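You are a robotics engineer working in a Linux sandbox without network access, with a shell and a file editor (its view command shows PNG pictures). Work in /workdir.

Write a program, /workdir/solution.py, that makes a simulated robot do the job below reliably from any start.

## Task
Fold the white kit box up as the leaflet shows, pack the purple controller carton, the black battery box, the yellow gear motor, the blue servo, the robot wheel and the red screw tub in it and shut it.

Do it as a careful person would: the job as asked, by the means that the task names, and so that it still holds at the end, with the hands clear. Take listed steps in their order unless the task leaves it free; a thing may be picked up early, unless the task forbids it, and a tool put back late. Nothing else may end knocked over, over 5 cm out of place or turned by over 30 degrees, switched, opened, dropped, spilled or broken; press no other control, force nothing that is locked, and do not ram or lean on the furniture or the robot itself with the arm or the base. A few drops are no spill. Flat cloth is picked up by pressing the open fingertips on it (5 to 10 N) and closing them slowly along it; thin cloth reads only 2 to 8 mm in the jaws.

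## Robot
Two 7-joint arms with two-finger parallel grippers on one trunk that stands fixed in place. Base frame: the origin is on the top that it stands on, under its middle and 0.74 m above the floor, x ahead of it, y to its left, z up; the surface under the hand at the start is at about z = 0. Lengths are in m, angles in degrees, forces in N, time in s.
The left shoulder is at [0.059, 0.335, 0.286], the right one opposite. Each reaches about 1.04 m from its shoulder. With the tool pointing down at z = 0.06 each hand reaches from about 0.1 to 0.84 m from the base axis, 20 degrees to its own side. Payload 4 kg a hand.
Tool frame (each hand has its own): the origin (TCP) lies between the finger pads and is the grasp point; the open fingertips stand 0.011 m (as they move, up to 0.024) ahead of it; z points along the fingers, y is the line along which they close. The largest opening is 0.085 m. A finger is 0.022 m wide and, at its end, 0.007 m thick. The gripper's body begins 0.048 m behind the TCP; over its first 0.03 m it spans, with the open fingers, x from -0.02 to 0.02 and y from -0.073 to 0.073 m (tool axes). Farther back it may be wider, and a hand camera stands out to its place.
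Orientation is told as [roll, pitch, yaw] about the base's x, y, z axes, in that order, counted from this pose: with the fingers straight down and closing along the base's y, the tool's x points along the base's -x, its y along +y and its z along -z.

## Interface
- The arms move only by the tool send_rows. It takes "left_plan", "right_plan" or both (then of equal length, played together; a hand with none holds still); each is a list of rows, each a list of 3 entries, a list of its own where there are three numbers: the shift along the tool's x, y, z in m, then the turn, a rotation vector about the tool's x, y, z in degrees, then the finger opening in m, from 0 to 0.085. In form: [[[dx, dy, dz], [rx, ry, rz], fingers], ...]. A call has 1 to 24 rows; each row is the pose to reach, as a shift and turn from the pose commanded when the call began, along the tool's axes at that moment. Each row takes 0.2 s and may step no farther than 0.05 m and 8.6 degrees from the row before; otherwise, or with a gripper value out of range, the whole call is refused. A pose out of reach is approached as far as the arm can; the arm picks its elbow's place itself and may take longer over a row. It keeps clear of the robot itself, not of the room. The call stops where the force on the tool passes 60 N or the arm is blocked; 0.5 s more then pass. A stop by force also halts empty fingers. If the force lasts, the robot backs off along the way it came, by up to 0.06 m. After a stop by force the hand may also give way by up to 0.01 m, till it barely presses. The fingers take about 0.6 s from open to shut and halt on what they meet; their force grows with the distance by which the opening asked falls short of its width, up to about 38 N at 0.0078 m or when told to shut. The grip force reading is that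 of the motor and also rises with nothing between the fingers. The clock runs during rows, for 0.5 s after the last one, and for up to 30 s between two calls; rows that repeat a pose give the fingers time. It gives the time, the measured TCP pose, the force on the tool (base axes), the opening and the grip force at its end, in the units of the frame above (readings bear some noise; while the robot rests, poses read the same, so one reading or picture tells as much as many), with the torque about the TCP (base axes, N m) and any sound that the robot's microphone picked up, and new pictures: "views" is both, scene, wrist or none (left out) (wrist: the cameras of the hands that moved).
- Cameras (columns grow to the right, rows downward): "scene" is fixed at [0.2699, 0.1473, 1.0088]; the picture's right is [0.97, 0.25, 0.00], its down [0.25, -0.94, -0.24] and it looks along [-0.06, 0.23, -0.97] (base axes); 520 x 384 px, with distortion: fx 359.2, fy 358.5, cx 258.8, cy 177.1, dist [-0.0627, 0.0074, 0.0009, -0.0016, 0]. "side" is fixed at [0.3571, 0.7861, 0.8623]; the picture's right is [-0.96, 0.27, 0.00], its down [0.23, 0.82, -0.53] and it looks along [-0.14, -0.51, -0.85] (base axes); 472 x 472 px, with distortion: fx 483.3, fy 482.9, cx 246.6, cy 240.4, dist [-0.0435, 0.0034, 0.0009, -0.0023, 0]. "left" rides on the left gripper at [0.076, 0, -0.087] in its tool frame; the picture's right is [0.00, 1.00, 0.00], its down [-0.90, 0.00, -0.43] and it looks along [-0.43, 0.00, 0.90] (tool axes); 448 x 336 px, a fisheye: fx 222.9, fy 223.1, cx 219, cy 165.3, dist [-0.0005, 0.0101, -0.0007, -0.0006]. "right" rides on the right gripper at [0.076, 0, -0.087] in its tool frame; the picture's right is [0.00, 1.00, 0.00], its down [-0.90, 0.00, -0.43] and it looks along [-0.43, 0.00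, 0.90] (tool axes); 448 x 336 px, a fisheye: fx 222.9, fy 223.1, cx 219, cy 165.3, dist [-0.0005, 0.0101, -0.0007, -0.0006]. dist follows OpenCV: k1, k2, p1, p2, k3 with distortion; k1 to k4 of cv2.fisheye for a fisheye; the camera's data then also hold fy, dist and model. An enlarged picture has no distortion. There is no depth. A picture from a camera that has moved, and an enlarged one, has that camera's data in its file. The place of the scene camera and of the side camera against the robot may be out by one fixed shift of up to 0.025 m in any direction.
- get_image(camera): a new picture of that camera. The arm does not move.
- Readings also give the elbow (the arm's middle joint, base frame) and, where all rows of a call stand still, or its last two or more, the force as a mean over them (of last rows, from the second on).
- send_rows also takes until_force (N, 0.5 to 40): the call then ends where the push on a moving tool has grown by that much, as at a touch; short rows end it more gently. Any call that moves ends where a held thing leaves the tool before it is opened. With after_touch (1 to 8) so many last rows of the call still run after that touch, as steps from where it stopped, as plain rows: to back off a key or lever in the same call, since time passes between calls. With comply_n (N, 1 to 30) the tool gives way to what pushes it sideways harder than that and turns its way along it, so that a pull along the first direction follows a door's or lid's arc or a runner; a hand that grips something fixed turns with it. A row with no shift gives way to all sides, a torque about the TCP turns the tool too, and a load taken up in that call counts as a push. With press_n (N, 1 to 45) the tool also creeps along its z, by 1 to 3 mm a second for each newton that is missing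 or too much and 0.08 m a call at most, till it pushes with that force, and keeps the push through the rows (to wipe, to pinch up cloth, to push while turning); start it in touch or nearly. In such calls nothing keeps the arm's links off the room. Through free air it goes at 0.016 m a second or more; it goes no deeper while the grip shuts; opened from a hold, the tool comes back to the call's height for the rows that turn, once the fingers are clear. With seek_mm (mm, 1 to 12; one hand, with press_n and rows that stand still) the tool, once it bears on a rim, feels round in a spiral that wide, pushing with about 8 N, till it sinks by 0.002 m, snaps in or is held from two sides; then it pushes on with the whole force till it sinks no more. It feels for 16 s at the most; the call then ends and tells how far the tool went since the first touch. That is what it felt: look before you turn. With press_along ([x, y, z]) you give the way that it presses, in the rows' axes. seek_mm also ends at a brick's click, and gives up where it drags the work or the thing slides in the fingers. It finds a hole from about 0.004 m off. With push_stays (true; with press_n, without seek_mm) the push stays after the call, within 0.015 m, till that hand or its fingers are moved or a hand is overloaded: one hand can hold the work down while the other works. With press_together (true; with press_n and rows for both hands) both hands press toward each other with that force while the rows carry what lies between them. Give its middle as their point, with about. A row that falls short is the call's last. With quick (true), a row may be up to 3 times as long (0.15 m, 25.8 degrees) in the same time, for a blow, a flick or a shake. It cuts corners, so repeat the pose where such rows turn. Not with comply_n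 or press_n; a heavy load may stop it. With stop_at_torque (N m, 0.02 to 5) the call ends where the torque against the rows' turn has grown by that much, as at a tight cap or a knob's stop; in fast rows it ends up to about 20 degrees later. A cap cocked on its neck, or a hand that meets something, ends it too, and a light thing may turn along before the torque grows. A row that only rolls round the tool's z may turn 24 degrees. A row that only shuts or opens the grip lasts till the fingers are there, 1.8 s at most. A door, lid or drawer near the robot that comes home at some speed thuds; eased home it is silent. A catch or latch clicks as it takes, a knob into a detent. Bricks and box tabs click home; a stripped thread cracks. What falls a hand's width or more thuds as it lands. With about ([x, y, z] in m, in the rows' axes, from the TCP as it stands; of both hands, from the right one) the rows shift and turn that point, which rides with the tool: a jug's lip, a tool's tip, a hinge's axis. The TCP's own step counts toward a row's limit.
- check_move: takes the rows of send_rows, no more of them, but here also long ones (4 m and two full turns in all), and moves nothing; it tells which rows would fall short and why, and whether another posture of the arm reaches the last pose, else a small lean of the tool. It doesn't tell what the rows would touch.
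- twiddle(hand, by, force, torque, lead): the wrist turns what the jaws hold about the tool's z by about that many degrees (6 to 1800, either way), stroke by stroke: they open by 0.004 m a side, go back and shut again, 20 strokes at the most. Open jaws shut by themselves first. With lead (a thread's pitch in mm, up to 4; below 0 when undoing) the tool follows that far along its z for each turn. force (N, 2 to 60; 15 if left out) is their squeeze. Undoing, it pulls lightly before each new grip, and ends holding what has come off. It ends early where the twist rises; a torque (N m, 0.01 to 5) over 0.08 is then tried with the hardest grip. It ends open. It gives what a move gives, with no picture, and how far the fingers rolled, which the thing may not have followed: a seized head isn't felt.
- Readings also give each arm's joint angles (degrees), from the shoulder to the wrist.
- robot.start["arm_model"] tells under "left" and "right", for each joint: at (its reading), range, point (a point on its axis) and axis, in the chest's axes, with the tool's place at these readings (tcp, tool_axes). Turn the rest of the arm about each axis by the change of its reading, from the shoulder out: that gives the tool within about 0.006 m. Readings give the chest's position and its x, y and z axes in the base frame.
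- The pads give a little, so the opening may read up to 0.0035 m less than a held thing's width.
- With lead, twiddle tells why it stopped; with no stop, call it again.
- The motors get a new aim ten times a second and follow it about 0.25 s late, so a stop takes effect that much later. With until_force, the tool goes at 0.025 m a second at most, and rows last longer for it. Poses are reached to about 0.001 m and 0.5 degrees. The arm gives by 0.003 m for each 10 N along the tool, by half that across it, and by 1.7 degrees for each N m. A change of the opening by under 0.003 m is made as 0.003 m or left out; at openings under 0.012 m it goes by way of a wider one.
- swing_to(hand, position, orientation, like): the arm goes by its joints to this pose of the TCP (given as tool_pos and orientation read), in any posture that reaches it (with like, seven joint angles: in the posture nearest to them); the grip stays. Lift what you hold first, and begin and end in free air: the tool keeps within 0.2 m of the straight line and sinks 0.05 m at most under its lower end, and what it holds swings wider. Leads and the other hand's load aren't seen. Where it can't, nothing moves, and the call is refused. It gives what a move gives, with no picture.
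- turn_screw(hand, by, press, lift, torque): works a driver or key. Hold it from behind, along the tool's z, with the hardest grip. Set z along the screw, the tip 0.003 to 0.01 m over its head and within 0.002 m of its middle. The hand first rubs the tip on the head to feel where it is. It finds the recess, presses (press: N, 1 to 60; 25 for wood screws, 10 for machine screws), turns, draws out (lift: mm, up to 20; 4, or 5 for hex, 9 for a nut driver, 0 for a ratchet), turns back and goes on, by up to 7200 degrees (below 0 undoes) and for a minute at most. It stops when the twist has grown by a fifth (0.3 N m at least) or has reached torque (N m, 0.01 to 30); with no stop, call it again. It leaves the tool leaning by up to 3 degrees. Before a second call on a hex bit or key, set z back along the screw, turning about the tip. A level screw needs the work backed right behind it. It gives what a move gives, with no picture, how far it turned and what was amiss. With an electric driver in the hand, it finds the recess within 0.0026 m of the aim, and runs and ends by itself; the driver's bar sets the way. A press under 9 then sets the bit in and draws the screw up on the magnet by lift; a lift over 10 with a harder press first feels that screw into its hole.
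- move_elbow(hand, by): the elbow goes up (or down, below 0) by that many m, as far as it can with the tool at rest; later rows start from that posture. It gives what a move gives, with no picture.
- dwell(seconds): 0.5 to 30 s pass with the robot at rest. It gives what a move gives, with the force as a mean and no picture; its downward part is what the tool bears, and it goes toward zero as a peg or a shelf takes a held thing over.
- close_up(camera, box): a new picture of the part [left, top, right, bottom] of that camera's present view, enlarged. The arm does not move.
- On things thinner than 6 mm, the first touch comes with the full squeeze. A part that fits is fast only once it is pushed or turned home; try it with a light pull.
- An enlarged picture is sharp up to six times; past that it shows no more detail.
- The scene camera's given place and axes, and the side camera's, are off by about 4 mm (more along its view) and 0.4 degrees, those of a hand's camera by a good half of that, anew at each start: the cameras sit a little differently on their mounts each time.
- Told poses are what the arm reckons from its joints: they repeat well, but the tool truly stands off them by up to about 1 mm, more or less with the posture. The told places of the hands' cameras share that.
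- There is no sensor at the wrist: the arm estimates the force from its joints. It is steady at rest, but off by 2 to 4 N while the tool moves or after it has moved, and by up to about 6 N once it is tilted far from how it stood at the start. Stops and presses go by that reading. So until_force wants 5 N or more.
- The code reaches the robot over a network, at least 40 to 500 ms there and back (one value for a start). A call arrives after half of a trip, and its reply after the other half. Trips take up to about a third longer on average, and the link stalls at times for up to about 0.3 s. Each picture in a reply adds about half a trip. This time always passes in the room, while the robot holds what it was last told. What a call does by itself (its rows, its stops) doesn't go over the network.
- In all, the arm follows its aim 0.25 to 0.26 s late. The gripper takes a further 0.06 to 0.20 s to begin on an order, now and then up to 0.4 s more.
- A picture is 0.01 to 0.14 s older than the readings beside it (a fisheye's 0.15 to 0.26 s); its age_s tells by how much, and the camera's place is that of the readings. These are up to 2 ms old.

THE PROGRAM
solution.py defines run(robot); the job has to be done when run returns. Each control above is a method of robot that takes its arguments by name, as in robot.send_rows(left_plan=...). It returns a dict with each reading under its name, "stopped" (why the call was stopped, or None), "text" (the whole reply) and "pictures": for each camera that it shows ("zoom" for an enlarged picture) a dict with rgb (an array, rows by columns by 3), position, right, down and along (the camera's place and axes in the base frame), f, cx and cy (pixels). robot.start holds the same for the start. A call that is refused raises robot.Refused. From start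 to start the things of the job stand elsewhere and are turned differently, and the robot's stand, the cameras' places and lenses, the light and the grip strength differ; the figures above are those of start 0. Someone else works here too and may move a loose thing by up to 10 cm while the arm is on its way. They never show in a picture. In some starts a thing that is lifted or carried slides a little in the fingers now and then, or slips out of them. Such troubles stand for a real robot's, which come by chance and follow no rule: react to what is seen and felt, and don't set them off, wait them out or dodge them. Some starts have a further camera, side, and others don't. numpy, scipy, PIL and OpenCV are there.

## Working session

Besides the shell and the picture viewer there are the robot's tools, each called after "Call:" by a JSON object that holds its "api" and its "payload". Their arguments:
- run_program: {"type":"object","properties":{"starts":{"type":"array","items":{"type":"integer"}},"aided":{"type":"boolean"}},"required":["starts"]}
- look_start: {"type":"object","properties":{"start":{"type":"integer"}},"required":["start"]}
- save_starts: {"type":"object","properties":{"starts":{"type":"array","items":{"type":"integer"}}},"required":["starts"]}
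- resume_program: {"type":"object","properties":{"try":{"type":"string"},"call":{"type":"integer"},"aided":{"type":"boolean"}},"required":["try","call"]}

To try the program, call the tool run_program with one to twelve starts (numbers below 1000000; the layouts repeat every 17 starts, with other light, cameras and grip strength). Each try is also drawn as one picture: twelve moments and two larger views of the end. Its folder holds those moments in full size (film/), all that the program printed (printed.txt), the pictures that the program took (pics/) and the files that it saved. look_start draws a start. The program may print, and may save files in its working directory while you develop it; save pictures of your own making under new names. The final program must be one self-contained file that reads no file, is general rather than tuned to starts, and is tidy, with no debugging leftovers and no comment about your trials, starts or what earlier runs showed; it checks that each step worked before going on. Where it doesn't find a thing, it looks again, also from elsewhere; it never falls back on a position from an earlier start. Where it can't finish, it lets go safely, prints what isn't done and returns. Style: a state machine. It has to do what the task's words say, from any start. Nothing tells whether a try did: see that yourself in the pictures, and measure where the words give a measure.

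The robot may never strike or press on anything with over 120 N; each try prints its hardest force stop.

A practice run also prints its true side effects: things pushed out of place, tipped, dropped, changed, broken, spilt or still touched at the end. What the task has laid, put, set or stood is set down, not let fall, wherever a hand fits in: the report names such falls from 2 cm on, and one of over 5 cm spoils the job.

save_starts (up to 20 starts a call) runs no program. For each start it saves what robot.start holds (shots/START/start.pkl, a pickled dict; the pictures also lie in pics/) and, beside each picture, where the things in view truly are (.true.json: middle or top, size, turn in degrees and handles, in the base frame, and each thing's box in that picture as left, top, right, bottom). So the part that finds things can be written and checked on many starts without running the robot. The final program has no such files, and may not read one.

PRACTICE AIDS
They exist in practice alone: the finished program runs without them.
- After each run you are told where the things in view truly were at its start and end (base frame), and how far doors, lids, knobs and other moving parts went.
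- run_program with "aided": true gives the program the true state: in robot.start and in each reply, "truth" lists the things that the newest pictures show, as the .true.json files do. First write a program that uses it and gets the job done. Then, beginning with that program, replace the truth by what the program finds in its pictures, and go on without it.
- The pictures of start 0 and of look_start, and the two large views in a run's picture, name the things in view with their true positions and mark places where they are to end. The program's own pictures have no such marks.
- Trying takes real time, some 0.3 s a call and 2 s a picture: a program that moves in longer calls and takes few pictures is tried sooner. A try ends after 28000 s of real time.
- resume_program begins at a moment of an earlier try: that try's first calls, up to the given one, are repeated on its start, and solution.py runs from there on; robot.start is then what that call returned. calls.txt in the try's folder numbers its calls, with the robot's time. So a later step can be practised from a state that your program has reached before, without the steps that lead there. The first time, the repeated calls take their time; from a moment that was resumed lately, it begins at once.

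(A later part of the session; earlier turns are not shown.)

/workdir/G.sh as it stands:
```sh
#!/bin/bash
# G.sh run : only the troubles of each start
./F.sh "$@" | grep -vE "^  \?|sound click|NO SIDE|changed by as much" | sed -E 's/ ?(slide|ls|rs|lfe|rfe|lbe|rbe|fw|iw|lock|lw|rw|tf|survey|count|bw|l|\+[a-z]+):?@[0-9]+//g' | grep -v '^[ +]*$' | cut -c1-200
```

```bash
cd /workdir && ./G.sh 073 | cut -c1-240 | head -120
```

```text
# runs/073_start151 
 seek:@269 
 seek:@390 
  The box is folded, packed and shut.
  END t=912
# runs/073_start152 
 seek:@313 
  move None
  The box is folded, packed and shut.
  END t=901
# runs/073_start153 
 seek:@420 
  move None
  move None
  The box is folded, packed and shut.
  END t=1214
# runs/073_start158 
 seek:@443 
  stopped swing_to stopped (right hand): the held thing left the tool; the commanded pose is now the measured one
  sound thud
  black battery box: stopped (right hand): the held thing left the tool; the commanded pose is now the measured one
 recover:@463 seek:@467 
  The box is folded, packed and shut.
  END t=1643
# runs/073_start161 
  !!-> FAILED lbe=21/? pinch 0.0049 moved 3,2  votes [-1444  -718   -52     0  -116  -418  -246]
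  !!-> FAILED lw=0/? pinch None moved 0,0  votes [    0 -1252 -3516 -5877 -6788 -6510]
 seek:@397 
  The box is folded, packed and shut.
  END t=1239
# runs/073_start162 
  !!-> FAILED lbe=3/? pinch 0.004 moved 9,3  votes [-1410  -505     0   -49  -470 -1732 -1655]
 seek:@415 
  The box is folded, packed and shut.
  END t=1154
# runs/073_start164 
  right back ear: no free way for the arms
 recover:@143 
  right back ear: no free way for the arms
 recover:@149 
  right back ear: no free way for the arms
 recover:@164 
 seek:@309 
  stopped swing_to stopped (left hand): the held thing left the tool; the commanded pose is now the measured one
  sound thud
  black battery box: stopped (left hand): the held thing left the tool; the commanded pose is now the measured one
 recover:@423 seek:@428 
  The box is folded, packed and shut.
  END t=1043
# runs/073_start165 
  move None
 seek:@444 
  stopped swing_to stopped (left hand): the held thing left the tool; the commanded pose is now the measured one
  sound thud
  red screw tub: stopped (left hand): the held thing left the tool; the commanded pose is now the measured one
 recover:@577 seek:@586 
  The box is folded, packed and shut.
  END t=1483
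# runs/073_start166 
  !!-> FAILED lw=1/? pinch None moved 0,0  votes [    0 -1186 -3145 -5104 -6000 -5593]
 seek:@437 
 seek:@485 
  The box is folded, packed and shut.
  END t=1137
# runs/073_start175 
 seek:@445 
  blue servo: no free way for the arms
 recover:@529 
  The box is folded, packed and shut.
  END t=1482
# runs/073_start182 
 seek:@402 
  The box is folded, packed and shut.
  END t=1458
# runs/073_start183 
 seek:@396 
  The box is folded, packed and shut.
  END t=1189
```

```bash
cd /workdir && ./F.sh 073 start164 | cut -c1-260 | head -70
```

```text
# runs/073_start164 
  NO SIDE
 survey:@0 ls@25 slide:@42 rs@53 rfe@68 lfe@84 slide:@100 lbe@110 slide:@127 rbe@143 
  right back ear: no free way for the arms
 recover:@143 rbe@149 
  right back ear: no free way for the arms
 recover:@149 slide:@155 rbe@164 
  right back ear: no free way for the arms
 recover:@164 rbe@169 fw@190 slide:@205 iw@215 lock:@223 
  sound click, click
 rw@238 tf@253 slide:@267 lw@278 
  ?lerisc seen box 183,143,-51 d0.9 err 0.3,-4.9,0.4
 bw@293 
  ?lerisc seen box 184,144,-51 d0.7 err 0.3,-4.0,0.2
 seek:@309 +pcc@313 +bs@332 
  ?lesc seen box 183,143,-51 d0.9 err 0.2,-4.6,0.2 rbe=89/95
 +ygm@352 slide:@380 
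  ?lesc seen box 187,137,-51 d0.9 err 1.1,-4.2,0.6 rbe=88/95
 +rw@389 
  ?item wheel left False [0.393, 0.605, 0.013]
 +bbb@410 
  stopped swing_to stopped (left hand): the held thing left the tool; the commanded pose is now the measured one
  sound thud
  black battery box: stopped (left hand): the held thing left the tool; the commanded pose is now the measured one
 recover:@423 seek:@428 +rst@432 +bbb@452 count:@477 l@481 
  The box is folded, packed and shut.
  END t=1043
```

```bash
cd /workdir && wc -l src/* && cat src/50_job.py | sed -n 1,330p
```

```text
   206 src/10_geometry.py
   427 src/20_planner.py
   362 src/30_strokes.py
    89 src/33_steps.py
   198 src/35_placing.py
   291 src/37_pictures.py
   152 src/38_tracking.py
   207 src/39_room.py
   173 src/40_motion.py
   527 src/50_job.py
  2632 total
# ---------------------------------------------------------------- the state machine

MOST_TRIES, MOST_SLIDES, MOST_TROUBLES = 5, 7, 14
CLEAR_VOTE, FOLDED_EAR_WIDTH, LEAST_GRIP, LEAST_HOLD = 120, 0.0052, 0.009, 3

# A thing in a hand: the tool's lean, the thing's measures as it is held, and where it was taken.
Grip = collections.namedtuple("Grip", "hand lean kind origin")


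def item_block(name, frame):
    kind = KINDS[name]
    half, top = vec(kind.length, kind.width, 0) / 2, kind.height + TRAY_FLOOR
    return Post(*frame.origin[:2], half[0], 0, top) if kind.round else Block(frame, -half, half + Z * top)


class Job:
    """Each state is a method that does its part and returns the next state."""

    def __init__(self, robot):
        self.robot, self.planner = robot, Planner(robot.start)
        self.hands = Hands(robot, self.planner)
        self.eyes, self.placer = Eyes(robot, self.hands), Placer(self.planner)
        self.todo, self.tries = list(itertools.chain(*STAGES)), collections.Counter()
        self.step = self.plan = self.unchecked = self.failed = self.pinched = None
        self.held = self.last_place = self.overlooked = None
        self.slides, self.troubles, self.sights, self.stowed = 0, 0, [], set()

    def run(self):
        state = self.survey
        while state:
            try:
                state = state()
            except (Trouble, self.robot.Refused) as trouble:
                print(f"{self.step or 'looking round'}: {trouble}")
                self.troubles += 1
                state = self.recover if self.troubles <= MOST_TROUBLES else None
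        print("Not done: " + ", ".join(self.todo) if self.todo else "The box is folded, packed and shut.")

    # ---- what the states share

    @property
    def box(self):
        return self.eyes.tracker.box

    @property
    def folds(self):
        return self.eyes.tracker.folds

    def stages(self):
        return [names for names in ([name for name in stage if name in self.todo] for stage in STAGES) if names]

    def bring(self, choices, frame):
        self.hands.bring(choices, frame, standing_blocks(self.box, self.folds))

    def play(self, choice, *parts, **options):
        """Make a stroke on the box, or some of its parts."""
        self.hands.follow({choice.hand: choice.stroke.placed(self.box).poses(*parts)}, **options)

    def touched(self, shift):
        self.eyes.tracker.loosen(shift, 2.0)
        self.sights = []

    def shun(self, choice):
        """Make the step in another way, or elsewhere, the next time."""
        self.placer.failures[self.step].append(self.box)
        self.planner.shunned[choice.hand].append(choice.joints[0])

    def go_and_see(self, target, distance, hands=HANDS):
        """Take a hand's camera to a new view of a place; gives the pictures, those of the fixed cameras too."""
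        choices = []
        for hand in hands:
            blockers = np.r_[POLE_SPHERES, BASE_SPHERES, np.c_[self.hands.spheres(OTHER[hand])[0], ARM_RADII]]
            earlier = [axes for other, axes in self.sights if other == hand or len(hands) > 1]
            options = viewpoints(target, distance, self.hands.aim[hand].width, earlier, blockers)
            options.avoiding(standing_blocks(self.box, self.folds), allowance=-0.02)
            survey = self.planner.survey(hand, options, Frame(), self.hands.joints())
            gaps = gap_between(survey.spheres, self.hands.spheres(OTHER[hand]), ARM_RADII)[:, 0]
            choices += [choice._replace(price=choice.price + 0.008 * (gap < 0.03)) for choice, gap in zip(survey, gaps)]
        choice = max(choices, key=lambda c: merit(c.room, c.price), default=None)
        if not choice:
            return self.eyes.look(*hands, *self.eyes.fixed)
        self.sights.append((choice.hand, choice.stroke.axes[0]))
        self.bring([choice], Frame())
        return self.eyes.look(choice.hand, *self.eyes.fixed)

    def see_box(self, *hands):
        """Make sure of the box's place, from where the hands are or else from better places.

        Where a stroke has failed, the creases are weighed anew: what is half folded may spring out at any time."""
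        sprung = None
        if self.failed in self.todo:
            sprung = outcomes(self.failed) + [{}]
            self.eyes.expect(sprung, CLEAR_VOTE)
        verdict = self.eyes.follow_box(self.eyes.look(*hands, *self.eyes.fixed[:1]), sprung)
        for attempt in range(4):
            if verdict != "lost" and self.eyes.tracker.doubt() < 0.0022:
                return attempt == 0
            verdict = self.eyes.follow_box(self.go_and_see(self.box.origin, 0.4), sprung, 0.16 + 0.2 * attempt)
        if verdict == "lost":
            raise Trouble("the box is not to be found")
        return False

    def still_there(self, planned, *hands):
        """A last look with the hands in place; true if the plan holds."""
        return self.see_box(*hands) and apart(planned, self.box, FLOOR_CORNERS) < 0.008

    def learn_room(self, views):
        self.planner.things = self.eyes.obstacles(views)
        self.placer.table, self.placer.tray = self.eyes.table, self.eyes.tray

    # ---- the states

    def survey(self):
        """Find everything, and let each hand's camera see the blank from two sides, which shows how it is mounted."""
        eyes = self.eyes
        views = eyes.look(*eyes.fixed, *HANDS)
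        for _ in range(2):
            eyes.find_all(views)
            self.learn_room(views)
            left, right = (self.go_and_see(self.box(Y * 0.06), 0.42, (hand,)) for hand in HANDS)
            views += left[:1] + right
        if eyes.follow_box(left[:1] + right, reach=0.3) != "seen":
            raise Trouble("the blank is not to be found")
        far_end = np.sign((self.box.origin - eyes.tray.origin) @ eyes.table.frame.axes[:, 0])
        views += self.go_and_see(eyes.table.frame(X * far_end * (eyes.table.half[0] - 0.25)), 0.5)
        self.learn_room(views)
        return self.choose

    def choose(self):
        """Take the roomiest step of those that are due, or make room."""
        if self.held:
            return self.stow
        if not self.todo:
            return None
        due = self.stages()[0]
        self.step = due[0]
        if any(self.tries[name] >= MOST_TRIES for name in due) or self.slides > MOST_SLIDES:
            return self.give_up
        if self.step in KINDS and self.unseen():
            return self.seek
        for name in set(due) & set(KINDS):
            self.placer.pickups[name] = [(hand, lean) for hand, lean in itertools.product(HANDS, GRIP_LEANS)
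                                         if self.pick_plan(name, hand, (lean,))]
        if self.step in KINDS and not any(self.placer.pickups[name] for name in due):
            return self.unblock
        plans = {name: self.placer.plan(Step(name, self.folds), self.box, self.hands.joints()) for name in due}
        plans = {name: plan for name, plan in plans.items() if plan and plan[0] > GOOD_MERIT - 0.006 * self.slides}
        if not plans:
            return self.slide
        self.step = max(plans, key=lambda name: plans[name][0] - 0.01 * self.tries[name])
        self.plan = plans[self.step]
        return self.fetch if self.step in KINDS else self.fold

    def slide(self):
        """Move the box over the table: by a standing wall, or while it is flat with a pressing fingertip."""
        self.slides += 1
        planned = self.box
        move = self.placer.move(planned, self.folds, self.stages(), self.hands.joints())
        if not move:
            self.placer.ease()
            return self.choose
        frames, choice = move
        if apart(frames[-1], self.placer.goal, FLOOR_CORNERS) > 0.01:
            self.slides -= 0.7
        hand, stroke = choice.hand, choice.stroke
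        self.bring([choice], planned)
        if not self.still_there(planned, hand):
            return self.choose
        way = stroke.placed(self.box).poses()
        self.touched(0.004)
        if "wall" in stroke.note:
            self.hands.follow({hand: way[1:] + way[-1:] * 2})
            for frame in (frames[1:][i:i + 12] for i in range(0, len(frames) - 1, 12)):
                self.hands.follow({hand: [stroke.placed(f).poses()[-1]._replace(pace=0.015) for f in frame]})
                self.eyes.tracker.put_box(frame[-1], 0.004)
            self.hands.follow({hand: stroke.placed(frames[-1]).poses()[-2::-1]})
        else:
            self.drag(choice, way, frames[-1].origin)
        self.see_box(hand)
        return self.choose

    def drag(self, choice, way, goal):
        """The fingertip slips on the card, so look how far the card has followed and go on, unless the fingers jam."""
        hand, pressing = choice.hand, way[-1]._replace(load=STEADYING_FORCE)
        left = DRAG_SLIP * np.linalg.norm(goal - self.box.origin)
        self.hands.follow({hand: way[1:-1] + [pressing]})
        for _ in range(3):
            rest = goal - self.box.origin
            length = min(np.linalg.norm(rest), left)
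            if length < 0.004:
                break
            pressing, left = pressing._replace(position=pressing.position + unit(rest) * length), left - length
            if not self.hands.follow({hand: [pressing]}, may_stop=True, until_force=JAMMING_FORCE):
                self.planner.shunned[hand].append(choice.joints[0])
                break
            self.eyes.tracker.put_box(Frame(self.box.origin + unit(rest) * length / DRAG_SLIP, self.box.axes), 0.008)
            self.eyes.follow_box(self.eyes.look(hand, *self.eyes.fixed))
        self.hands.shift(hand, Z * (HOVER + 0.005), 0.02)

    def fold(self):
        """One hand presses the card down, where the step needs that, and the other makes the stroke."""
        planned, (_, worker, holder) = self.box, self.plan
        choices = [choice for choice in (worker, holder) if choice]
        self.bring(choices, planned)
        if not self.still_there(planned, *(choice.hand for choice in choices)):
            self.tries[self.step] += 0.5
            return self.choose
        self.tries[self.step] += 1
        press = holder and holder.stroke.placed(self.box).poses()
        if holder and not self.hold_down(holder.hand, press, planned):
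            self.shun(holder)
            self.hands.follow({holder.hand: press[2::-1]})
            self.touched(0.006)
            self.see_box(*HANDS)
            return self.choose
        self.unchecked, self.pinched, self.hands.clicks = self.step, None, 0
        if self.step in ("inner wall", "lid"):
            return self.shut if self.step == "lid" else self.lock
        if self.step in EARS:
            self.play(worker, "fold")
            self.pinched = self.hands.width(worker.hand)
            self.play(worker, "leave")
        else:
            self.play(worker)
        if holder:
            self.hands.follow({holder.hand: press[-2::-1]})
        return self.check

    def hold_down(self, hand, press, planned):
        """Press on the card; true if the hand bears on it and the other hand's camera sees it where it was."""
        unloaded = self.hands.force(hand)[2]
        self.hands.follow({hand: press[1:4]})
        if self.hands.force(hand)[2] < unloaded + LEAST_HOLD:
            return False
        self.touched(0.0007)
        lost = self.eyes.follow_box(self.eyes.look(OTHER[hand])) == "lost" and self.tries[self.step] < 2
        return not lost and apart(planned, self.box, FLOOR_CORNERS) < 0.012

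    def lock(self):
        """While the jaws hold the two walls together, the other hand presses on their top, till both tabs click."""
        hands, (_, worker, holder) = self.hands, self.plan
        for parts, slack in ((["straddle"], 0.006), (["tuck", "squeeze"], 0.02)):
            self.play(worker, *parts)
            if hands.width(worker.hand) > hands.aim[worker.hand].width + slack:
                raise Trouble("the inner wall has not gone down between the jaws")
        self.play(holder, "cross", "hover")
        for attempt in range(3):
            if attempt:
                self.play(holder, "hover")
                self.play(worker, "release", "squeeze")
            self.play(worker, "ease")
            self.play(holder, "touch")
            self.play(holder, "seat", may_stop=True)
            if hands.clicks >= 2:
                break
        for choice, part in ((worker, "release"), (holder, "touch"), (worker, "leave"), (holder, "leave")):
            self.play(choice, part)
        return self.check

    def shut(self):
        """The front hand lets go of the wall and tucks the flap in, while the rear hand brings the lid down."""
        _, rear, front = self.plan
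        for choice, part in ((rear, "lay_over"), (front, "wait"), (rear, "lower"), (front, "push")):
            self.play(choice, part)
        self.hands.follow({choice.hand: choice.stroke.placed(self.box).poses("guide") for choice in (rear, front)})
        self.play(front, "leave")
        self.play(rear, "press", "leave")
        return self.check

    def check(self):
        """See what the stroke has done to the creases."""
        name, eyes, possible = self.unchecked, self.eyes, outcomes(self.unchecked)
        good = np.array([made(name, {**self.folds, **outcome}) for outcome in possible])
        clicked, verdicts = self.hands.clicks >= 2, set()
        felt = (self.pinched or 0) > FOLDED_EAR_WIDTH if name in EARS else name == "inner wall" and clicked
        self.touched(0.003 if self.plan[2] else 0.008)
        eyes.expect(possible, 1 + 2 * CLEAR_VOTE * felt)
        for attempt in range(4):
            crease = self.box(PANELS[name].crease * (0.5, 0.7, 0))
            views = self.go_and_see(crease, 0.36) if attempt else eyes.look(*HANDS, *eyes.fixed)
            verdict = eyes.follow_box(views, possible, 0.16 + 0.05 * attempt)
            verdicts.add(verdict)
            lead = abs(eyes.votes[good].max() - eyes.votes[~good].max())
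            exact = name in EARS + ("inner wall",) or eyes.tracker.doubt(name) < 2.5
            if verdict != "lost" and lead > CLEAR_VOTE and exact and eyes.tracker.doubt() < 0.0022:
                break
        if "seen" not in verdicts:
            raise Trouble("the box is not to be made out")
        self.unchecked, self.slides = None, 0
        worked = good[eyes.votes.argmax()] if name in ("inner wall", "lid") else made(name, self.folds)
        if worked and (name != "inner wall" or clicked or self.tries[name] >= 3):
            self.todo.remove(name)
            eyes.tracker.fasten(LOCKED if name == "inner wall" else {})
        else:
            self.failed = name
            self.shun(self.plan[1])
            self.hands.set_jaws(self.plan[1].hand, WIDEST)
        return self.choose

    def seek(self):
        """Look for the things that are still to be packed: where they should be, then all over the table.

        One that was set down in the box and is nowhere else is only hidden there."""
        eyes, table = self.eyes, self.eyes.table
        likely = (self.last_place, eyes.tray.origin, self.box.origin)
        places = [(place, 0.3, 0.24) for place in likely if place is not None]
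        places += [(table.frame(X * share * table.half[0]), 0.45, 2.0) for share in (0, 0.6, -0.6)]
        for target, distance, reach in places:
            if self.unseen():
                views = self.go_and_see(target, distance)
                for name in self.unseen():
                    if eyes.find_item(name, views, target, reach):
                        self.take_stock(name)
        for name in self.unseen():
            self.tries[name] += 2
            if name in self.stowed:
                self.stowed.remove(name)
                self.todo.remove(name)
        return self.choose if set(self.todo) & set(KINDS) else self.count

    def unseen(self):
        return [name for name in KINDS if name in self.todo and name not in self.eyes.items]

    def other_things(self, name):
        packed = {other: self.box @ slot_of(KINDS[other]) for other in KINDS if other not in self.todo}
        return [item_block(other, frame) for other, frame in {**self.eyes.items, **packed}.items() if other != name]

    def pick_plan(self, name, hand, leans, by_its_ends=False):
        item, options = self.eyes.items[name], pick_strokes(KINDS[name], leans, by_its_ends)
        obstacles = self.other_things(name) + standing_blocks(self.box, self.folds)
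```

```bash
cd /workdir && sed -n 330,530p src/50_job.py; cat src/40_motion.py
```

```text
        obstacles = self.other_things(name) + standing_blocks(self.box, self.folds)
        gaps = clearance(obstacles, item(options.spheres), HAND_RADII).min(1)
        options.room = np.minimum(options.room, 2 * gaps + 0.012)
        return self.planner.without("tray").alone(options, item, self.hands.joints(), (hand,))

    def place_plan(self, grip, joints):
        options = stowing_strokes(grip.kind, (grip.lean,), self.folds)
        return self.planner.alone(options, self.box, {grip.hand: joints}, (grip.hand,))

    def fetch(self):
        """Take the next thing up, in a way in which it can be put into the box."""
        pairs = []
        for hand, lean in self.placer.pickups[self.step]:
            pick = self.pick_plan(self.step, hand, (lean,))
            place = self.place_plan(Grip(hand, lean, KINDS[self.step], None), pick.joints[-1])
            if place:
                pairs.append((merit(min(pick.room, place.room), pick.price + place.price), pick))
        if not pairs:
            return self.slide
        return self.stow if self.take(max(pairs, key=lambda pair: pair[0])[1]) else self.choose

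    def unblock(self):
        """No finger gets down beside the things that are left: take one by its ends and set it apart."""
        for name, hand in itertools.product(self.stages()[0], HANDS):
            pick = self.pick_plan(name, hand, GRIP_LEANS, by_its_ends=True)
            if pick:
                self.step = name
                return self.put_back if self.take(pick) else self.choose
        self.tries[self.step] += 1
        del self.eyes.items[self.step]
        return self.slide

    def take(self, pick):
        """Take a thing up, with a look from above and one from close by, since it may be moved; true if it is held."""
        name, eyes, hands, hand = self.step, self.eyes, self.hands, pick.hand
        kind, planned = KINDS[name], eyes.items.pop(name)
        self.last_place = planned.origin
        self.tries[name] += 0.5
        self.bring([pick], planned)
        seen = eyes.find_item(name, eyes.look(hand), planned.origin, 0.14)
        if not seen and self.overlooked != name:
            self.overlooked = name
            return False
        found, self.overlooked = eyes.items.setdefault(name, planned), None
        item = Frame(found.origin, planned.axes @ turn(Z, 0.0 if kind.round else wrap(found.yaw - planned.yaw, 180)))
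        if apart(planned, item, np.r_[[X, -X]] * kind.length / 2) > min(0.6 * pick.room, 0.02):
            return False
        way = pick.stroke.placed(item).poses()
        hands.follow({hand: way[:2]})
        eyes.find_item(name, eyes.look(hand), item.origin, 0.14)
        moved = np.linalg.norm(eyes.items.pop(name).origin - item.origin) > 0.008 and self.tries[name] < 2.5
        if not moved and hands.feel_down(hand, way[2]) < 0.006:
            hands.follow({hand: way[3:]})
            hands.set_jaws(hand, 0.0)
            if LEAST_GRIP < hands.width(hand) < way[2].width - 0.002:
                facing = Frame(item.origin, turn(Z, pick.stroke.note["yaw"]) @ item.axes)
                self.held = Grip(hand, pick.stroke.note["lean"], kind._replace(width=hands.width(hand)), facing)
                hands.shift(hand, Z * HOVER, 0.02)
                return True
        hands.set_jaws(hand, way[0].width)
        hands.follow({hand: way[:1]})
        return False

    def holding(self):
        """Whether the thing is still between the fingers; if not, it should lie about under them."""
        hand = self.held.hand
        self.last_place = self.hands.pose(hand).position * (1, 1, 0)
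        if self.hands.width(hand) < LEAST_GRIP:
            self.held = None
        return bool(self.held)

    def set_down(self, way):
        """Lower the held thing till it stands and let it go; False, with it still held, if it met something high up."""
        hand, hands = self.held.hand, self.hands
        hands.follow({hand: way[:2]})
        stands = hands.feel_down(hand, way[2]) < 0.028 and self.holding()
        if stands:
            self.held = None
            hands.set_jaws(hand, hands.width(hand) + 0.008)
        hands.follow({hand: [way[-1]._replace(width=hands.aim[hand].width)]})
        return stands

    def stow(self):
        """Set the held thing down in its place in the box, and see that it stands there."""
        name, planned, grip = self.step, self.box, self.held
        if not self.holding():
            return self.choose
        place = self.place_plan(grip, self.hands.joints()[grip.hand])
        if not place or self.tries[name] > MOST_TRIES:
            return self.put_back
        self.bring([place], planned)
        if not self.holding() or not self.still_there(planned, grip.hand):
            return self.choose
        done = self.set_down(place.stroke.placed(self.box).poses())
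        self.touched(0.0007 if done else 0.004)
        if not done:
            self.tries[name] += 1
            return self.choose
        self.eyes.items[name], self.slides = self.box @ slot_of(grip.kind), 0
        self.eyes.find_item(name, self.eyes.look(grip.hand), self.last_place, 0.12)
        self.take_stock(name)
        return self.choose if set(self.todo) & set(KINDS) else self.count

    def take_stock(self, name):
        self.stowed.discard(name)
        if self.packed(name):
            self.stowed.add(name)
            self.todo.remove(name)

    def inside(self, name):
        return (np.abs(self.box.local(self.eyes.items[name].origin)[:2]) < (HALF_X - 0.01, HALF_Y - 0.01)).all()

    def packed(self, name):
        """Whether a thing lies in the box, and either in its own place or where it is better left."""
        kind, item = KINDS[name], self.eyes.items[name]
        if not self.inside(name):
            return False
        askew = not kind.round and abs(wrap(item.yaw - self.box.yaw - 90, 180)) > 20
        placed = not askew and np.linalg.norm(item.origin - self.box((*kind.slot, 0))) < 0.01
        return placed or self.tries[name] > 1.5 or not any(self.pick_plan(name, hand, GRIP_LEANS) for hand in HANDS)

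    def put_back(self):
        """Set the held thing down where the tray has most room."""
        grip, others = self.held, self.other_things(self.step)
        spots = self.eyes.tray([(x, y, 0) for x in np.linspace(-0.05, 0.05, 5) for y in np.linspace(-0.08, 0.08, 7)])
        room = np.minimum(clearance(others, spots[:, None]), 0.06)
        room -= 0.05 * np.linalg.norm(spots - grip.origin.origin, axis=1)
        options = place_strokes(grip.kind, (grip.lean,), Frame(Z * TRAY_FLOOR))
        for spot in [*spots[np.argsort(-room)[:4]], grip.origin.origin]:
            frame = Frame(spot, grip.origin.axes)
            choice = self.planner.without("tray").alone(options, frame, self.hands.joints(), (grip.hand,))
            if choice:
                self.bring([choice], frame)
                if self.set_down(choice.stroke.placed(frame).poses()) or not self.held:
                    return self.choose
        raise Trouble("there is no place to set the thing down")

    def count(self):
        """See all six things in the box before it is shut."""
        missing = [name for name in KINDS if name in self.stowed]
        for _ in range(3):
            if missing:
                views = self.go_and_see(self.box.origin, 0.3)
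                self.eyes.follow_box(views)
                missing = [name for name in missing
                           if not (self.eyes.find_item(name, views[:1], self.box.origin, 0.11) and self.inside(name))]
        for name in missing:
            self.eyes.items.pop(name, None)
            self.tries[name] += 1
        self.todo += missing
        return self.choose

    def recover(self):
        """Let go of the card, lift the hands clear and see how things stand."""
        if self.troubles == MOST_TROUBLES:
            return self.give_up
        self.lift_hands()
        if not self.step:
            return self.survey
        if self.unchecked:
            return self.check
        self.touched(0.004)
        self.see_box(*HANDS)
        return self.choose

    def lift_hands(self):
        """The hand that holds the card down goes last; one that is hemmed in tries again, edging to its own side."""
        holder = self.plan and self.plan[2]
        waiting = [OTHER[holder.hand], holder.hand] if holder else list(HANDS)
        for edging in (0.0, 0.0, 0.1):
            for hand in list(waiting):
                with contextlib.suppress(Trouble, self.robot.Refused):
                    self.lift(hand, Y * edging * ARM_FOOT[hand][1])
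                    waiting.remove(hand)

    def lift(self, hand, aside):
        """Open the jaws a little, unless they hold a thing to pack, and draw the hand off the card."""
        hands, aim = self.hands, self.hands.aim[hand]
        if not (self.held and self.held.hand == hand):
            hands.set_jaws(hand, min(hands.width(hand) + 0.02, WIDEST))
        if aim.position[2] < HOVER + 0.04:
            way = 2 * Z - aim.axes[:, 2]
            hands.shift(hand, way / way[2] * (HOVER + 0.05 - aim.position[2]) + aside, EASY, may_stop=True)
        elif clearance(standing_blocks(self.box, {**self.folds, "back wall": 60}), aim.position[None]) < 0.1:
            hands.shift(hand, aside - 0.04 * aim.axes[:, 2], EASY, may_stop=True)

    def give_up(self):
        """Set down what is held, right where it is, and lift the hands clear."""
        if self.held:
            hand, aim, self.held = self.held.hand, self.hands.aim[self.held.hand], None
            with contextlib.suppress(Trouble, self.robot.Refused):
                self.hands.feel_down(hand, aim._replace(position=aim.position * (1, 1, 0) + Z * 0.025, pace=0.02))
        self.lift_hands()
        return None


def run(robot):
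    Job(robot).run()
# ---------------------------------------------------------------- moving the hands

MOST_ROWS, ROW_TURN = 24, 8.0
TOUCH_FORCE, JAMMING_FORCE = 12, 25


def between(a, b, share):
    twist = Rotation.from_matrix(a.axes.T @ b.axes).as_rotvec()
    axes = a.axes @ Rotation.from_rotvec(twist * share).as_matrix()
    return Pose(a.position + (b.position - a.position) * share, axes, a.width + (b.width - a.width) * share, b.pace)


def rows_needed(a, b):
    twist = np.degrees(Rotation.from_matrix(a.axes.T @ b.axes).magnitude())
    way = np.linalg.norm(b.position - a.position) + abs(b.width - a.width) / 2
    return max(1, int(np.ceil(max(way / b.pace, twist / ROW_TURN) - 1e-6)))


class Hands:
    """Both arms: what they read, what they were last told, and how they get about."""

    def __init__(self, robot, planner):
        self.robot, self.planner = robot, planner
        self.reading, self.aim, self.clicks = dict(robot.start), {}, 0
        for hand in HANDS:
            self.aim[hand] = self.pose(hand)

    def note(self, reply):
        self.reading.update(reply)
        self.clicks += str(reply.get("heard", "")).count("click")
        return reply

    def pose(self, hand):
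        axes = Rotation.from_euler("xyz", self.reading[hand + "_orientation"], degrees=True).as_matrix() @ TOOL_DOWN
        return Pose(np.array(self.reading[hand + "_tool_pos"]), axes, np.clip(self.width(hand), 0, WIDEST))

    def width(self, hand):
        return self.reading[hand + "_width"]

    def force(self, hand):
        return np.array(self.reading[hand + "_wrist_force"])

    def joints(self):
        return {hand: np.radians(self.reading[hand + "_joint angles"]) for hand in HANDS}

    def spheres(self, hand):
        return self.planner.arms[hand].spheres(self.joints()[hand][None], self.pose(hand).width)

    def settle(self, hand):
        self.aim[hand] = self.pose(hand)._replace(width=self.aim[hand].width)

    def follow(self, ways, may_stop=False, **options):
        """Take the hands through their lists of poses together; True unless the robot stopped on the way.

        A stop also ends the other hand's push, so that is taken up again where the way goes on."""
        rows, last = [], {hand: self.aim[hand] for hand in ways}
        for goals in zip(*ways.values()):
            goals = {hand: self.loaded(hand, goal) for hand, goal in zip(ways, goals)}
            count = max(rows_needed(last[hand], goal) for hand, goal in goals.items())
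            rows += [{hand: between(last[hand], goal, (i + 1) / count) for hand, goal in goals.items()}
                     for i in range(count)]
            last = goals
        while rows:
            batch = rows[:MOST_ROWS]
            plans = {hand + "_plan": [self.row(self.aim[hand], row[hand]) for row in batch] for hand in ways}
            reply = self.note(self.robot.send_rows(**plans, **options))
            self.aim.update(batch[-1])
            stop, short = reply["stopped"] or "", any("out of reach" in key for key in reply)
            if not stop and not short:
                rows = rows[MOST_ROWS:]
                continue
            idle = {hand: [self.aim[hand]] for hand in HANDS if hand not in ways}
            for hand in HANDS if stop else ways:
                self.settle(hand)
            if may_stop and not short:
                return False
            if "left the tool" not in stop:
                raise Trouble(stop or "a pose is out of reach")
            self.follow(idle)
            rest = rows[int(re.search(r"row (\d+)", stop).group(1)):] or rows[-1:]
            return self.follow({hand: [row[hand] for row in rest] for hand in ways}, **options)
        return True

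    @staticmethod
    def row(origin, pose):
        shift = origin.axes.T @ (pose.position - origin.position)
        twist = Rotation.from_matrix(origin.axes.T @ pose.axes).as_rotvec(degrees=True)
        return [shift.round(5).tolist(), twist.round(3).tolist(), float(np.clip(pose.width, 0, WIDEST))]

    def shift(self, hand, by, pace=FAST, **options):
        aim = self.aim[hand]
        return self.follow({hand: [aim._replace(position=aim.position + by, pace=pace)]}, **options)

    def set_jaws(self, hand, width):
        if abs(width - self.aim[hand].width) > 0.002:
            self.follow({hand: [self.aim[hand]._replace(width=width, pace=FAST)]})

    def feel_down(self, hand, pose):
        """Go down to a pose unless something is in the way; gives the height that was left."""
        self.follow({hand: [pose]}, may_stop=True, until_force=TOUCH_FORCE)
        return self.aim[hand].position[2] - pose.position[2]

    def loaded(self, hand, pose):
        """The aim at which the hand bears straight down at a pose with its load."""
        if not pose.load:
            return pose
        give = self.planner.arms[hand].give(self.joints()[hand])
        return pose._replace(position=pose.position - pose.load * give @ Z, load=0.0)

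    def swing(self, hand, joints, splits=2):
        """Swing to a posture; where the arm finds no way, take it in halves and at last by rows."""
        position, axes = (a[0] for a in self.planner.arms[hand].forward(joints[None])[:2])
        angles = Rotation.from_matrix(axes @ TOOL_DOWN).as_euler("xyz", degrees=True)
        try:
            reply = self.note(self.robot.swing_to(hand=hand, position=position.tolist(), orientation=angles.tolist(),
                                                  like=np.degrees(joints).round(2).tolist()))
        except self.robot.Refused:
            if not splits:
                self.follow({hand: [Pose(position, axes, self.aim[hand].width, 0.025)]})
                return
            self.swing(hand, (self.joints()[hand] + joints) / 2, splits - 1)
            self.swing(hand, joints, splits - 1)
            return
        self.settle(hand)
        if reply["stopped"]:
            raise Trouble(reply["stopped"])

    def orders(self, goals, obstacles, keep_off):
        """Lists of (hand, posture) that end in the goals, with an idle arm clear of the work; the plainest first."""
        now, idle = self.joints(), [hand for hand in HANDS if hand not in goals]
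        in_the_way = {hand for hand in idle if gap_between(self.spheres(hand), keep_off[OTHER[hand]], ARM_RADII) < 0.03}
        rests = {hand: self.planner.rests(hand, now, obstacles, np.r_[self.spheres(OTHER[hand]), keep_off[OTHER[hand]]])
                 for hand in HANDS}
        beginnings = [[]] + [[(hand, rests[hand][i])] for i in range(3) for hand in HANDS if i < len(rests[hand])]
        if all(rests.values()):
            beginnings += [[(hand, rests[hand][-1]) for hand in order] for order in (HANDS, HANDS[::-1])]
        return [first + [(hand, goals[hand]) for hand in order]
                for first in beginnings for order in itertools.permutations(goals)
                if in_the_way <= set(dict(first)) and not (first and first[-1][0] == order[0] and len(goals) > 1)]

    def itinerary(self, orders, widths, obstacles):
        """The swings, one arm at a time, for the first order that has free ways."""
        for rounds, order in itertools.product((0, 40, 400), orders):
            joints, swings = self.joints(), []
            for hand, goal in order:
                other = self.planner.arms[OTHER[hand]].spheres(joints[OTHER[hand]][None], widths[OTHER[hand]])
                postures = Router(self.planner, hand, joints[hand], goal, widths[hand], obstacles, other).route(rounds)
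                if postures is None:
                    break
                joints[hand] = goal
                swings.append((hand, postures))
            else:
                return swings
        raise Trouble("no free way for the arms")

    def bring(self, choices, frame, obstacles):
        """Take the hands to where their strokes begin."""
        starts = {choice.hand: choice.stroke.placed(frame).poses()[0] for choice in choices}
        goals = {c.hand: self.planner.arms[c.hand].refine(c.joints[0], *starts[c.hand][:2]) for c in choices}
        widths = {hand: max(self.pose(hand).width, starts.get(hand, self.aim[hand]).width) for hand in HANDS}
        keep_off = {**{hand: self.spheres(hand) for hand in HANDS}, **{c.hand: c.spheres for c in choices}}
        try:
            for hand, postures in self.itinerary(self.orders(goals, obstacles, keep_off), widths, obstacles):
                for joints in postures:
                    if np.abs(joints - self.joints()[hand]).max() > 0.03:
                        self.swing(hand, joints)
            self.follow({hand: [pose._replace(pace=FAST)] for hand, pose in starts.items()})
        except Trouble:
            for hand, goal in goals.items():
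                self.planner.shunned[hand].append(goal)
            raise
```

```bash
cd /workdir && grep -n "" runs/073_start164/log.txt | sed -n '/rbe\|right back ear/,+3p' | cut -c1-260 | head -80
```

```text
21:   -> OK rs=86/87 rfe=-38/-37 rbe=-38/-40 pinch None moved 0,-1  votes [-14681 -13162  -9729  -6706  -2646   -758      0]
22:FOLD right front ear t=132 call=68 m18 l z[-0.2  0.3] x[0. 1.] @[  80 -111] | r z[ 0.3 -0. ] x[-1.  0.] @[-30   0]
23:     lerisc seen box 174,186,49 d0.7 err -0.6,-1.8,0.4 
24:     le seen box 174,186,49 d1.0 err -1.1,-1.2,0.4 
44:SLIDE right back ear t=254 call=127 
45:     move ('left', {'wall': 'right side'}, 15, array([0.172, 0.185]), -1)
46:     lesc seen box 118,150,48 d0.8 err -0.8,-0.1,-0.0 
47:     lesc seen box 171,184,-1 d1.1 err -1.0,-0.5,-0.3 
49:FOLD right back ear t=301 call=143 m12 r z[-0.2  0.2] x[0. 1.] @[ 80 117] | l z[0.  0.5] x[-0.  -0.9] @[-30   0]
50:right back ear: no free way for the arms
51:RECOVER right back ear t=301 call=143 
52:     lerisc seen box 171,183,-1 d1.0 err -1.2,-1.2,-0.2 
53:FOLD right back ear t=324 call=149 m6 r z[-0.2 -0. ] x[0. 1.] @[ 80 111] | l z[0.4 0.4] x[ 0.7 -0.7] @[ 30 -50]
54:right back ear: no free way for the arms
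55:RECOVER right back ear t=324 call=149 
56:     lerisc seen box 171,183,-1 d0.9 err -1.1,-1.4,-0.2 
57:SLIDE right back ear t=348 call=155 
58:     move ('left', {'wall': 'right side'}, 3, array([0.181, 0.175]), -6)
59:     lesc seen box 171,183,-1 d0.8 err -1.1,-1.5,-0.2 
60:     lesc seen box 180,174,-6 d0.9 err -1.0,-1.5,-0.2 
61:FOLD right back ear t=368 call=164 m4 r z[-0.2  0.2] x[0. 1.] @[ 80 117] | l z[0.4 0.4] x[-0.7  0.7] @[ 30 -50]
62:right back ear: no free way for the arms
63:RECOVER right back ear t=368 call=164 
64:     lerisc seen box 180,174,-6 d0.9 err -1.4,-1.8,-0.3 
65:FOLD right back ear t=394 call=169 m3 l z[-0.2  0.2] x[-0. -1.] @[ 80 117] | r z[0.2 0.2] x[-0.7 -0.7] @[-30   0]
66:     lerisc seen box 180,174,-6 d0.7 err -1.0,-1.4,-0.3 
67:     le seen box 180,173,-6 d1.1 err -0.8,-2.2,-0.4 
68:CHECK right back ear t=443 call=187 
69:     lerisc seen box 179,175,-5 d0.8 err -0.8,-1.3,0.2 rbe=88/95
70:   -> OK rbe=88/95 pinch 0.0072 moved 2,0  votes [-1174  -556  -396  -268  -242  -244     0]
71:FOLD front wall t=443 call=190 m14 r z[0.2 0. ] x[ 0. -1.] @[  22 -207] | l z[-0.5 -0.5] x[ 0.7 -0.7] @[-30  50]
72:     rilesc seen box 179,176,-5 d0.6 err -0.4,-0.6,0.3 rbe=88/95
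73:     ri seen box 179,177,-5 d1.1 err -0.2,-0.0,0.3 rbe=88/95
74:CHECK front wall t=472 call=202 
75:     lerisc seen box 179,176,-5 d0.8 err -0.3,-0.2,0.5 wt=40/10 iw=8/32 rbe=88/95
76:   -> OK fw=36/40 wt=40/10 iw=8/32 rbe=88/95 pinch None moved 0,0  votes [-15394 -15233 -12984  -5044      0]
79:     lesc seen box 179,176,-5 d0.8 err -0.2,-0.5,0.4 wt=39/10 iw=8/32 rbe=88/95
80:     lesc seen box 197,158,-5 d1.0 err -0.4,-0.4,-0.5 wt=39/10 iw=8/32 rbe=87/95
81:   cpu slide 11
82:FOLD inner wall t=501 call=215 m4 r z[0. 0.] x[-1.  0.] @[ -30 -105] | l z[-0.2 -0.3] x[-0.1  1. ] @[40 35]
130:     lesc seen box 184,144,-51 d0.8 err 1.3,-3.1,0.2 rbe=89/95
131:     item carton left True err -2.1,-1.8,0 
132:FETCH blue servo t=732 call=332 
133:     item servo left True err 0.1,-2.3,-1 
136:     lesc seen box 183,143,-51 d0.9 err 0.2,-4.6,0.2 rbe=89/95
137:     item servo left True err 1.4,-1.4,-3 
138:FETCH yellow gear motor t=764 call=352 
139:     item motor left True err -0.9,-3.5,0 
146:     lesc seen box 187,137,-51 d0.9 err 1.1,-4.2,0.6 rbe=88/95
147:     lesc seen box 206,139,-16 d0.9 err 1.6,-2.2,-0.1 rbe=88/95
148:FETCH robot wheel t=835 call=389 
149:     item wheel left True err 0.9,-2.1,0 
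162:     lerisc seen box 205,139,-16 d1.1 err -0.1,-2.2,-0.5 rbe=88/95
163:STOW black battery box t=894 call=428 
164:SEEK black battery box t=894 call=428 
165:     item box left True err -0.2,-1.7,1 
170:     lesc seen box 205,139,-16 d0.9 err -0.1,-2.6,-0.5 rbe=88/95
171:     item tub left True err -1.2,-2.1,0 
172:FETCH black battery box t=932 call=452 
173:     item box right True err -2.4,1.5,1 
```

```bash
cd /workdir; ls; sed -n 1,89p src/33_steps.py
```

```text
C.sh
F.sh
G.sh
L.sh
R.sh
RR.sh
S.sh
base.py
build.py
dev.py
devmodel.py
devroom.py
e1.py
e10.py
e11.py
e12.py
e13.py
e14.py
e15.py
e16.py
e17.py
e18.py
e19.py
e2.py
e20.py
e21.py
e22.py
e23.py
e24.py
e25.py
e26.py
e27.py
e2b.py
e3.py
e4.py
e5.py
e6.py
e7.py
e8.py
e9.py
ed.py
geo0.py
ld.py
lib.py
m1.py
m2.py
m3.py
mem.txt
mk.sh
mos.py
mv.py
o1.txt
o2.txt
o40.txt
p1.py
p2.py
pic.py
pics
q1.py
q10.py
q11.py
q12.py
q13.py
q14.py
q15.py
q16.py
q17.py
q18.py
q19.py
q2.py
q20.py
q3.py
q30.py
q4.py
q40.py
q41.py
q42.py
q43.py
q44.py
q45.py
q5.py
q6.py
q7.py
q8.py
q9.py
rooms
rooms.py
runs
s1.py
s2.py
s3.py
s4.py
sheet.py
shots
sim.py
solution.py
src
src_bak1
src_bak2
src_bak3
src_bak4
src_bak5
src_bak6
src_bak7
src_bak8
src_bak_067
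start0
t1.py
t2.py
t3.py
t4.py
t5.py
t6.py
t7.py
top.py
v
v1.py
v10.py
v11.py
v12.py
v13.py
v2.py
v3.py
v4.py
v5.py
v6.py
v7.py
v8.py
v9.py


# ---------------------------------------------------------------- the steps of the job

def spots_on(name, xs, ys, price=0.0):
    middle = PANELS[name].outline.mean(0)
    return [(x, y, price + 0.02 * np.hypot(x - middle[0], y - middle[1])) for x in xs for y in ys]


FLOOR_SPOTS = spots_on("floor", (-0.075, -0.03, 0.03, 0.075), (-0.05, 0, 0.05))
BACK_SPOTS = spots_on("back wall", (-0.06, 0, 0.06), (0.105,), 0.004)
LID_SPOTS = spots_on("lid", (-0.075, -0.03, 0.03, 0.075), (0.15, 0.2, 0.25))

# The flat lid passes under the robot's feet, and its flaps must not be folded up round one of them.
OVER_LID = np.array([(x, y, 0.01) for x in (-0.04, 0, 0.04) for y in (0.14, 0.18, 0.22)])

SIDES = ("left side", "right side")
EARS = ("left front ear", "right front ear", "left back ear", "right back ear")
LID_FLAPS = ("left wing", "right wing", "tuck flap")
STAGES = (SIDES, EARS, ("front wall",), ("inner wall",), LID_FLAPS, ("back wall",), tuple(KINDS), ("lid",))
LOCKED = dict.fromkeys(("wall top", "inner wall", "left front ear", "right front ear"), 90)


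def outcomes(step):
    """The creases as a step may leave them; the last is how it should."""
    if step in SIDES:
        ears = [step[:-4] + end for end in ("front ear", "back ear")]
        return [{step: angle, **dict.fromkeys(ears, -38 * (angle > 50))} for angle in (0, 25, 45, 60, 73, 100, 86)]
    if step in ("front wall", "inner wall"):
        angles = {"front wall": ((0, 0, 0), (2, 12, 15), (15, 25, 10), (60, 35, 15), (45, 28, 10)),
                  "inner wall": ((45, 28, 10), (48, 45, 45), (65, 55, 60), (90, 85, 95))}[step]
        return [dict(zip(("front wall", "wall top", "inner wall"), three)) for three in angles]
    if step == "lid":
        angles = ((22, 0, 60), (42, 15, 60), (45, 42, 60), (66, 48, 60), (84, 52, 58), (85, 68, 62), (88, 80, 75),
                  (89, 91, 88))
        return [dict(zip(("back wall", "lid", "tuck flap"), three)) for three in angles]
    if step == "back wall":
        angles = ((0, 0), (0, 30), (22, 30), (48, 0), (35, 0), (22, 11), (22, 0))
        return [{"back wall": wall, "lid": lid} for wall, lid in angles]
    angles = {"ear": (-40, -20, 0, 25, 50, 115, 88), "wing": (0, 25, 50, 70, 105, 90), "flap": (0, 25, 40, 85, 65)}
    return [{step: angle} for angle in angles.get(step.split()[-1], ())] or [{}]


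def made(step, folds):
    """Whether the creases show that a step has worked."""
    if step == "inner wall":
        return folds["front wall"] > 78 and folds["wall top"] + folds["inner wall"] > 150
    if step == "lid":
        return folds["back wall"] > 80 and folds["back wall"] + folds["lid"] > 168
    return folds[step] > {"front wall": 30, "back wall": 12, "tuck flap": 48}.get(step, 62 if step in EARS else 79)


class Step:
    """What a step asks for: the options of the working and the holding hand, and the room that the card sweeps."""

    def __init__(self, name, folds):
        self.name, words = name, name.split()
        if name in KINDS:
            changes = [{"floor": 0}]
            self.work, self.hold = stowing_strokes(KINDS[name], GRIP_LEANS, folds), None
        elif name in EARS:
            changes = [{name: angle} for angle in (-45, 0, 45, 90, 135, 175)]
            self.work = ear_strokes(*words[:2], folds)
            self.hold = holds(FLOOR_SPOTS + BACK_SPOTS, swept_blocks(folds, changes))
        elif name == "front wall":
            changes = [{"front wall": angle, "wall top": bend, "inner wall": 0.4 * bend}
                       for angle, bend in ((0, 12), (0, 50), (12, 12), (45, 50), (90, 50))]
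            self.work, self.hold = curl_strokes(folds), holds(FLOOR_SPOTS, swept_blocks(folds, changes))
        elif name == "inner wall":
            changes = [{"front wall": 90, "wall top": angle, "inner wall": angle} for angle in (20, 45, 65, 90)]
            self.work, self.hold = lock_strokes(folds), seating_holds(swept_blocks(folds, changes))
        elif name == "back wall":
            changes = [{"floor": 0, "back wall": angle, "lid": 5} for angle in (0, 8, 30, 50, 70, 90)]
            self.work, self.hold = raise_strokes(folds), wall_holds(folds)
        elif name == "lid":
            changes = [{"floor": 0, "back wall": angle, "lid": 5} for angle in (12, 30, 50, 70, 90)]
            self.work, self.hold = shut_strokes(folds), tuck_strokes()
        else:
            changes = [{name: angle} for angle in (20, 55, 90, 135, 172)]
            if name in SIDES:
                changes += [outcomes(name)[-1], {name: 165, words[0] + " front ear": -80, words[0] + " back ear": -80}]
            self.work = flatten_strokes(name, folds)
            self.hold = holds(FLOOR_SPOTS if name in SIDES else LID_SPOTS, swept_blocks(folds, changes))
        sweep = [rim_points(Frame(), {**folds, **change}, moved_by=change) for change in changes]
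        self.sweep = np.concatenate(sweep + [OVER_LID] * (name in LID_FLAPS))
        self.backing = PANELS[name if name in SIDES + LID_FLAPS + ("front wall",) else "floor"].outline
        self.rough = self.work.thinned(16), self.hold and self.hold.thinned(110)
```

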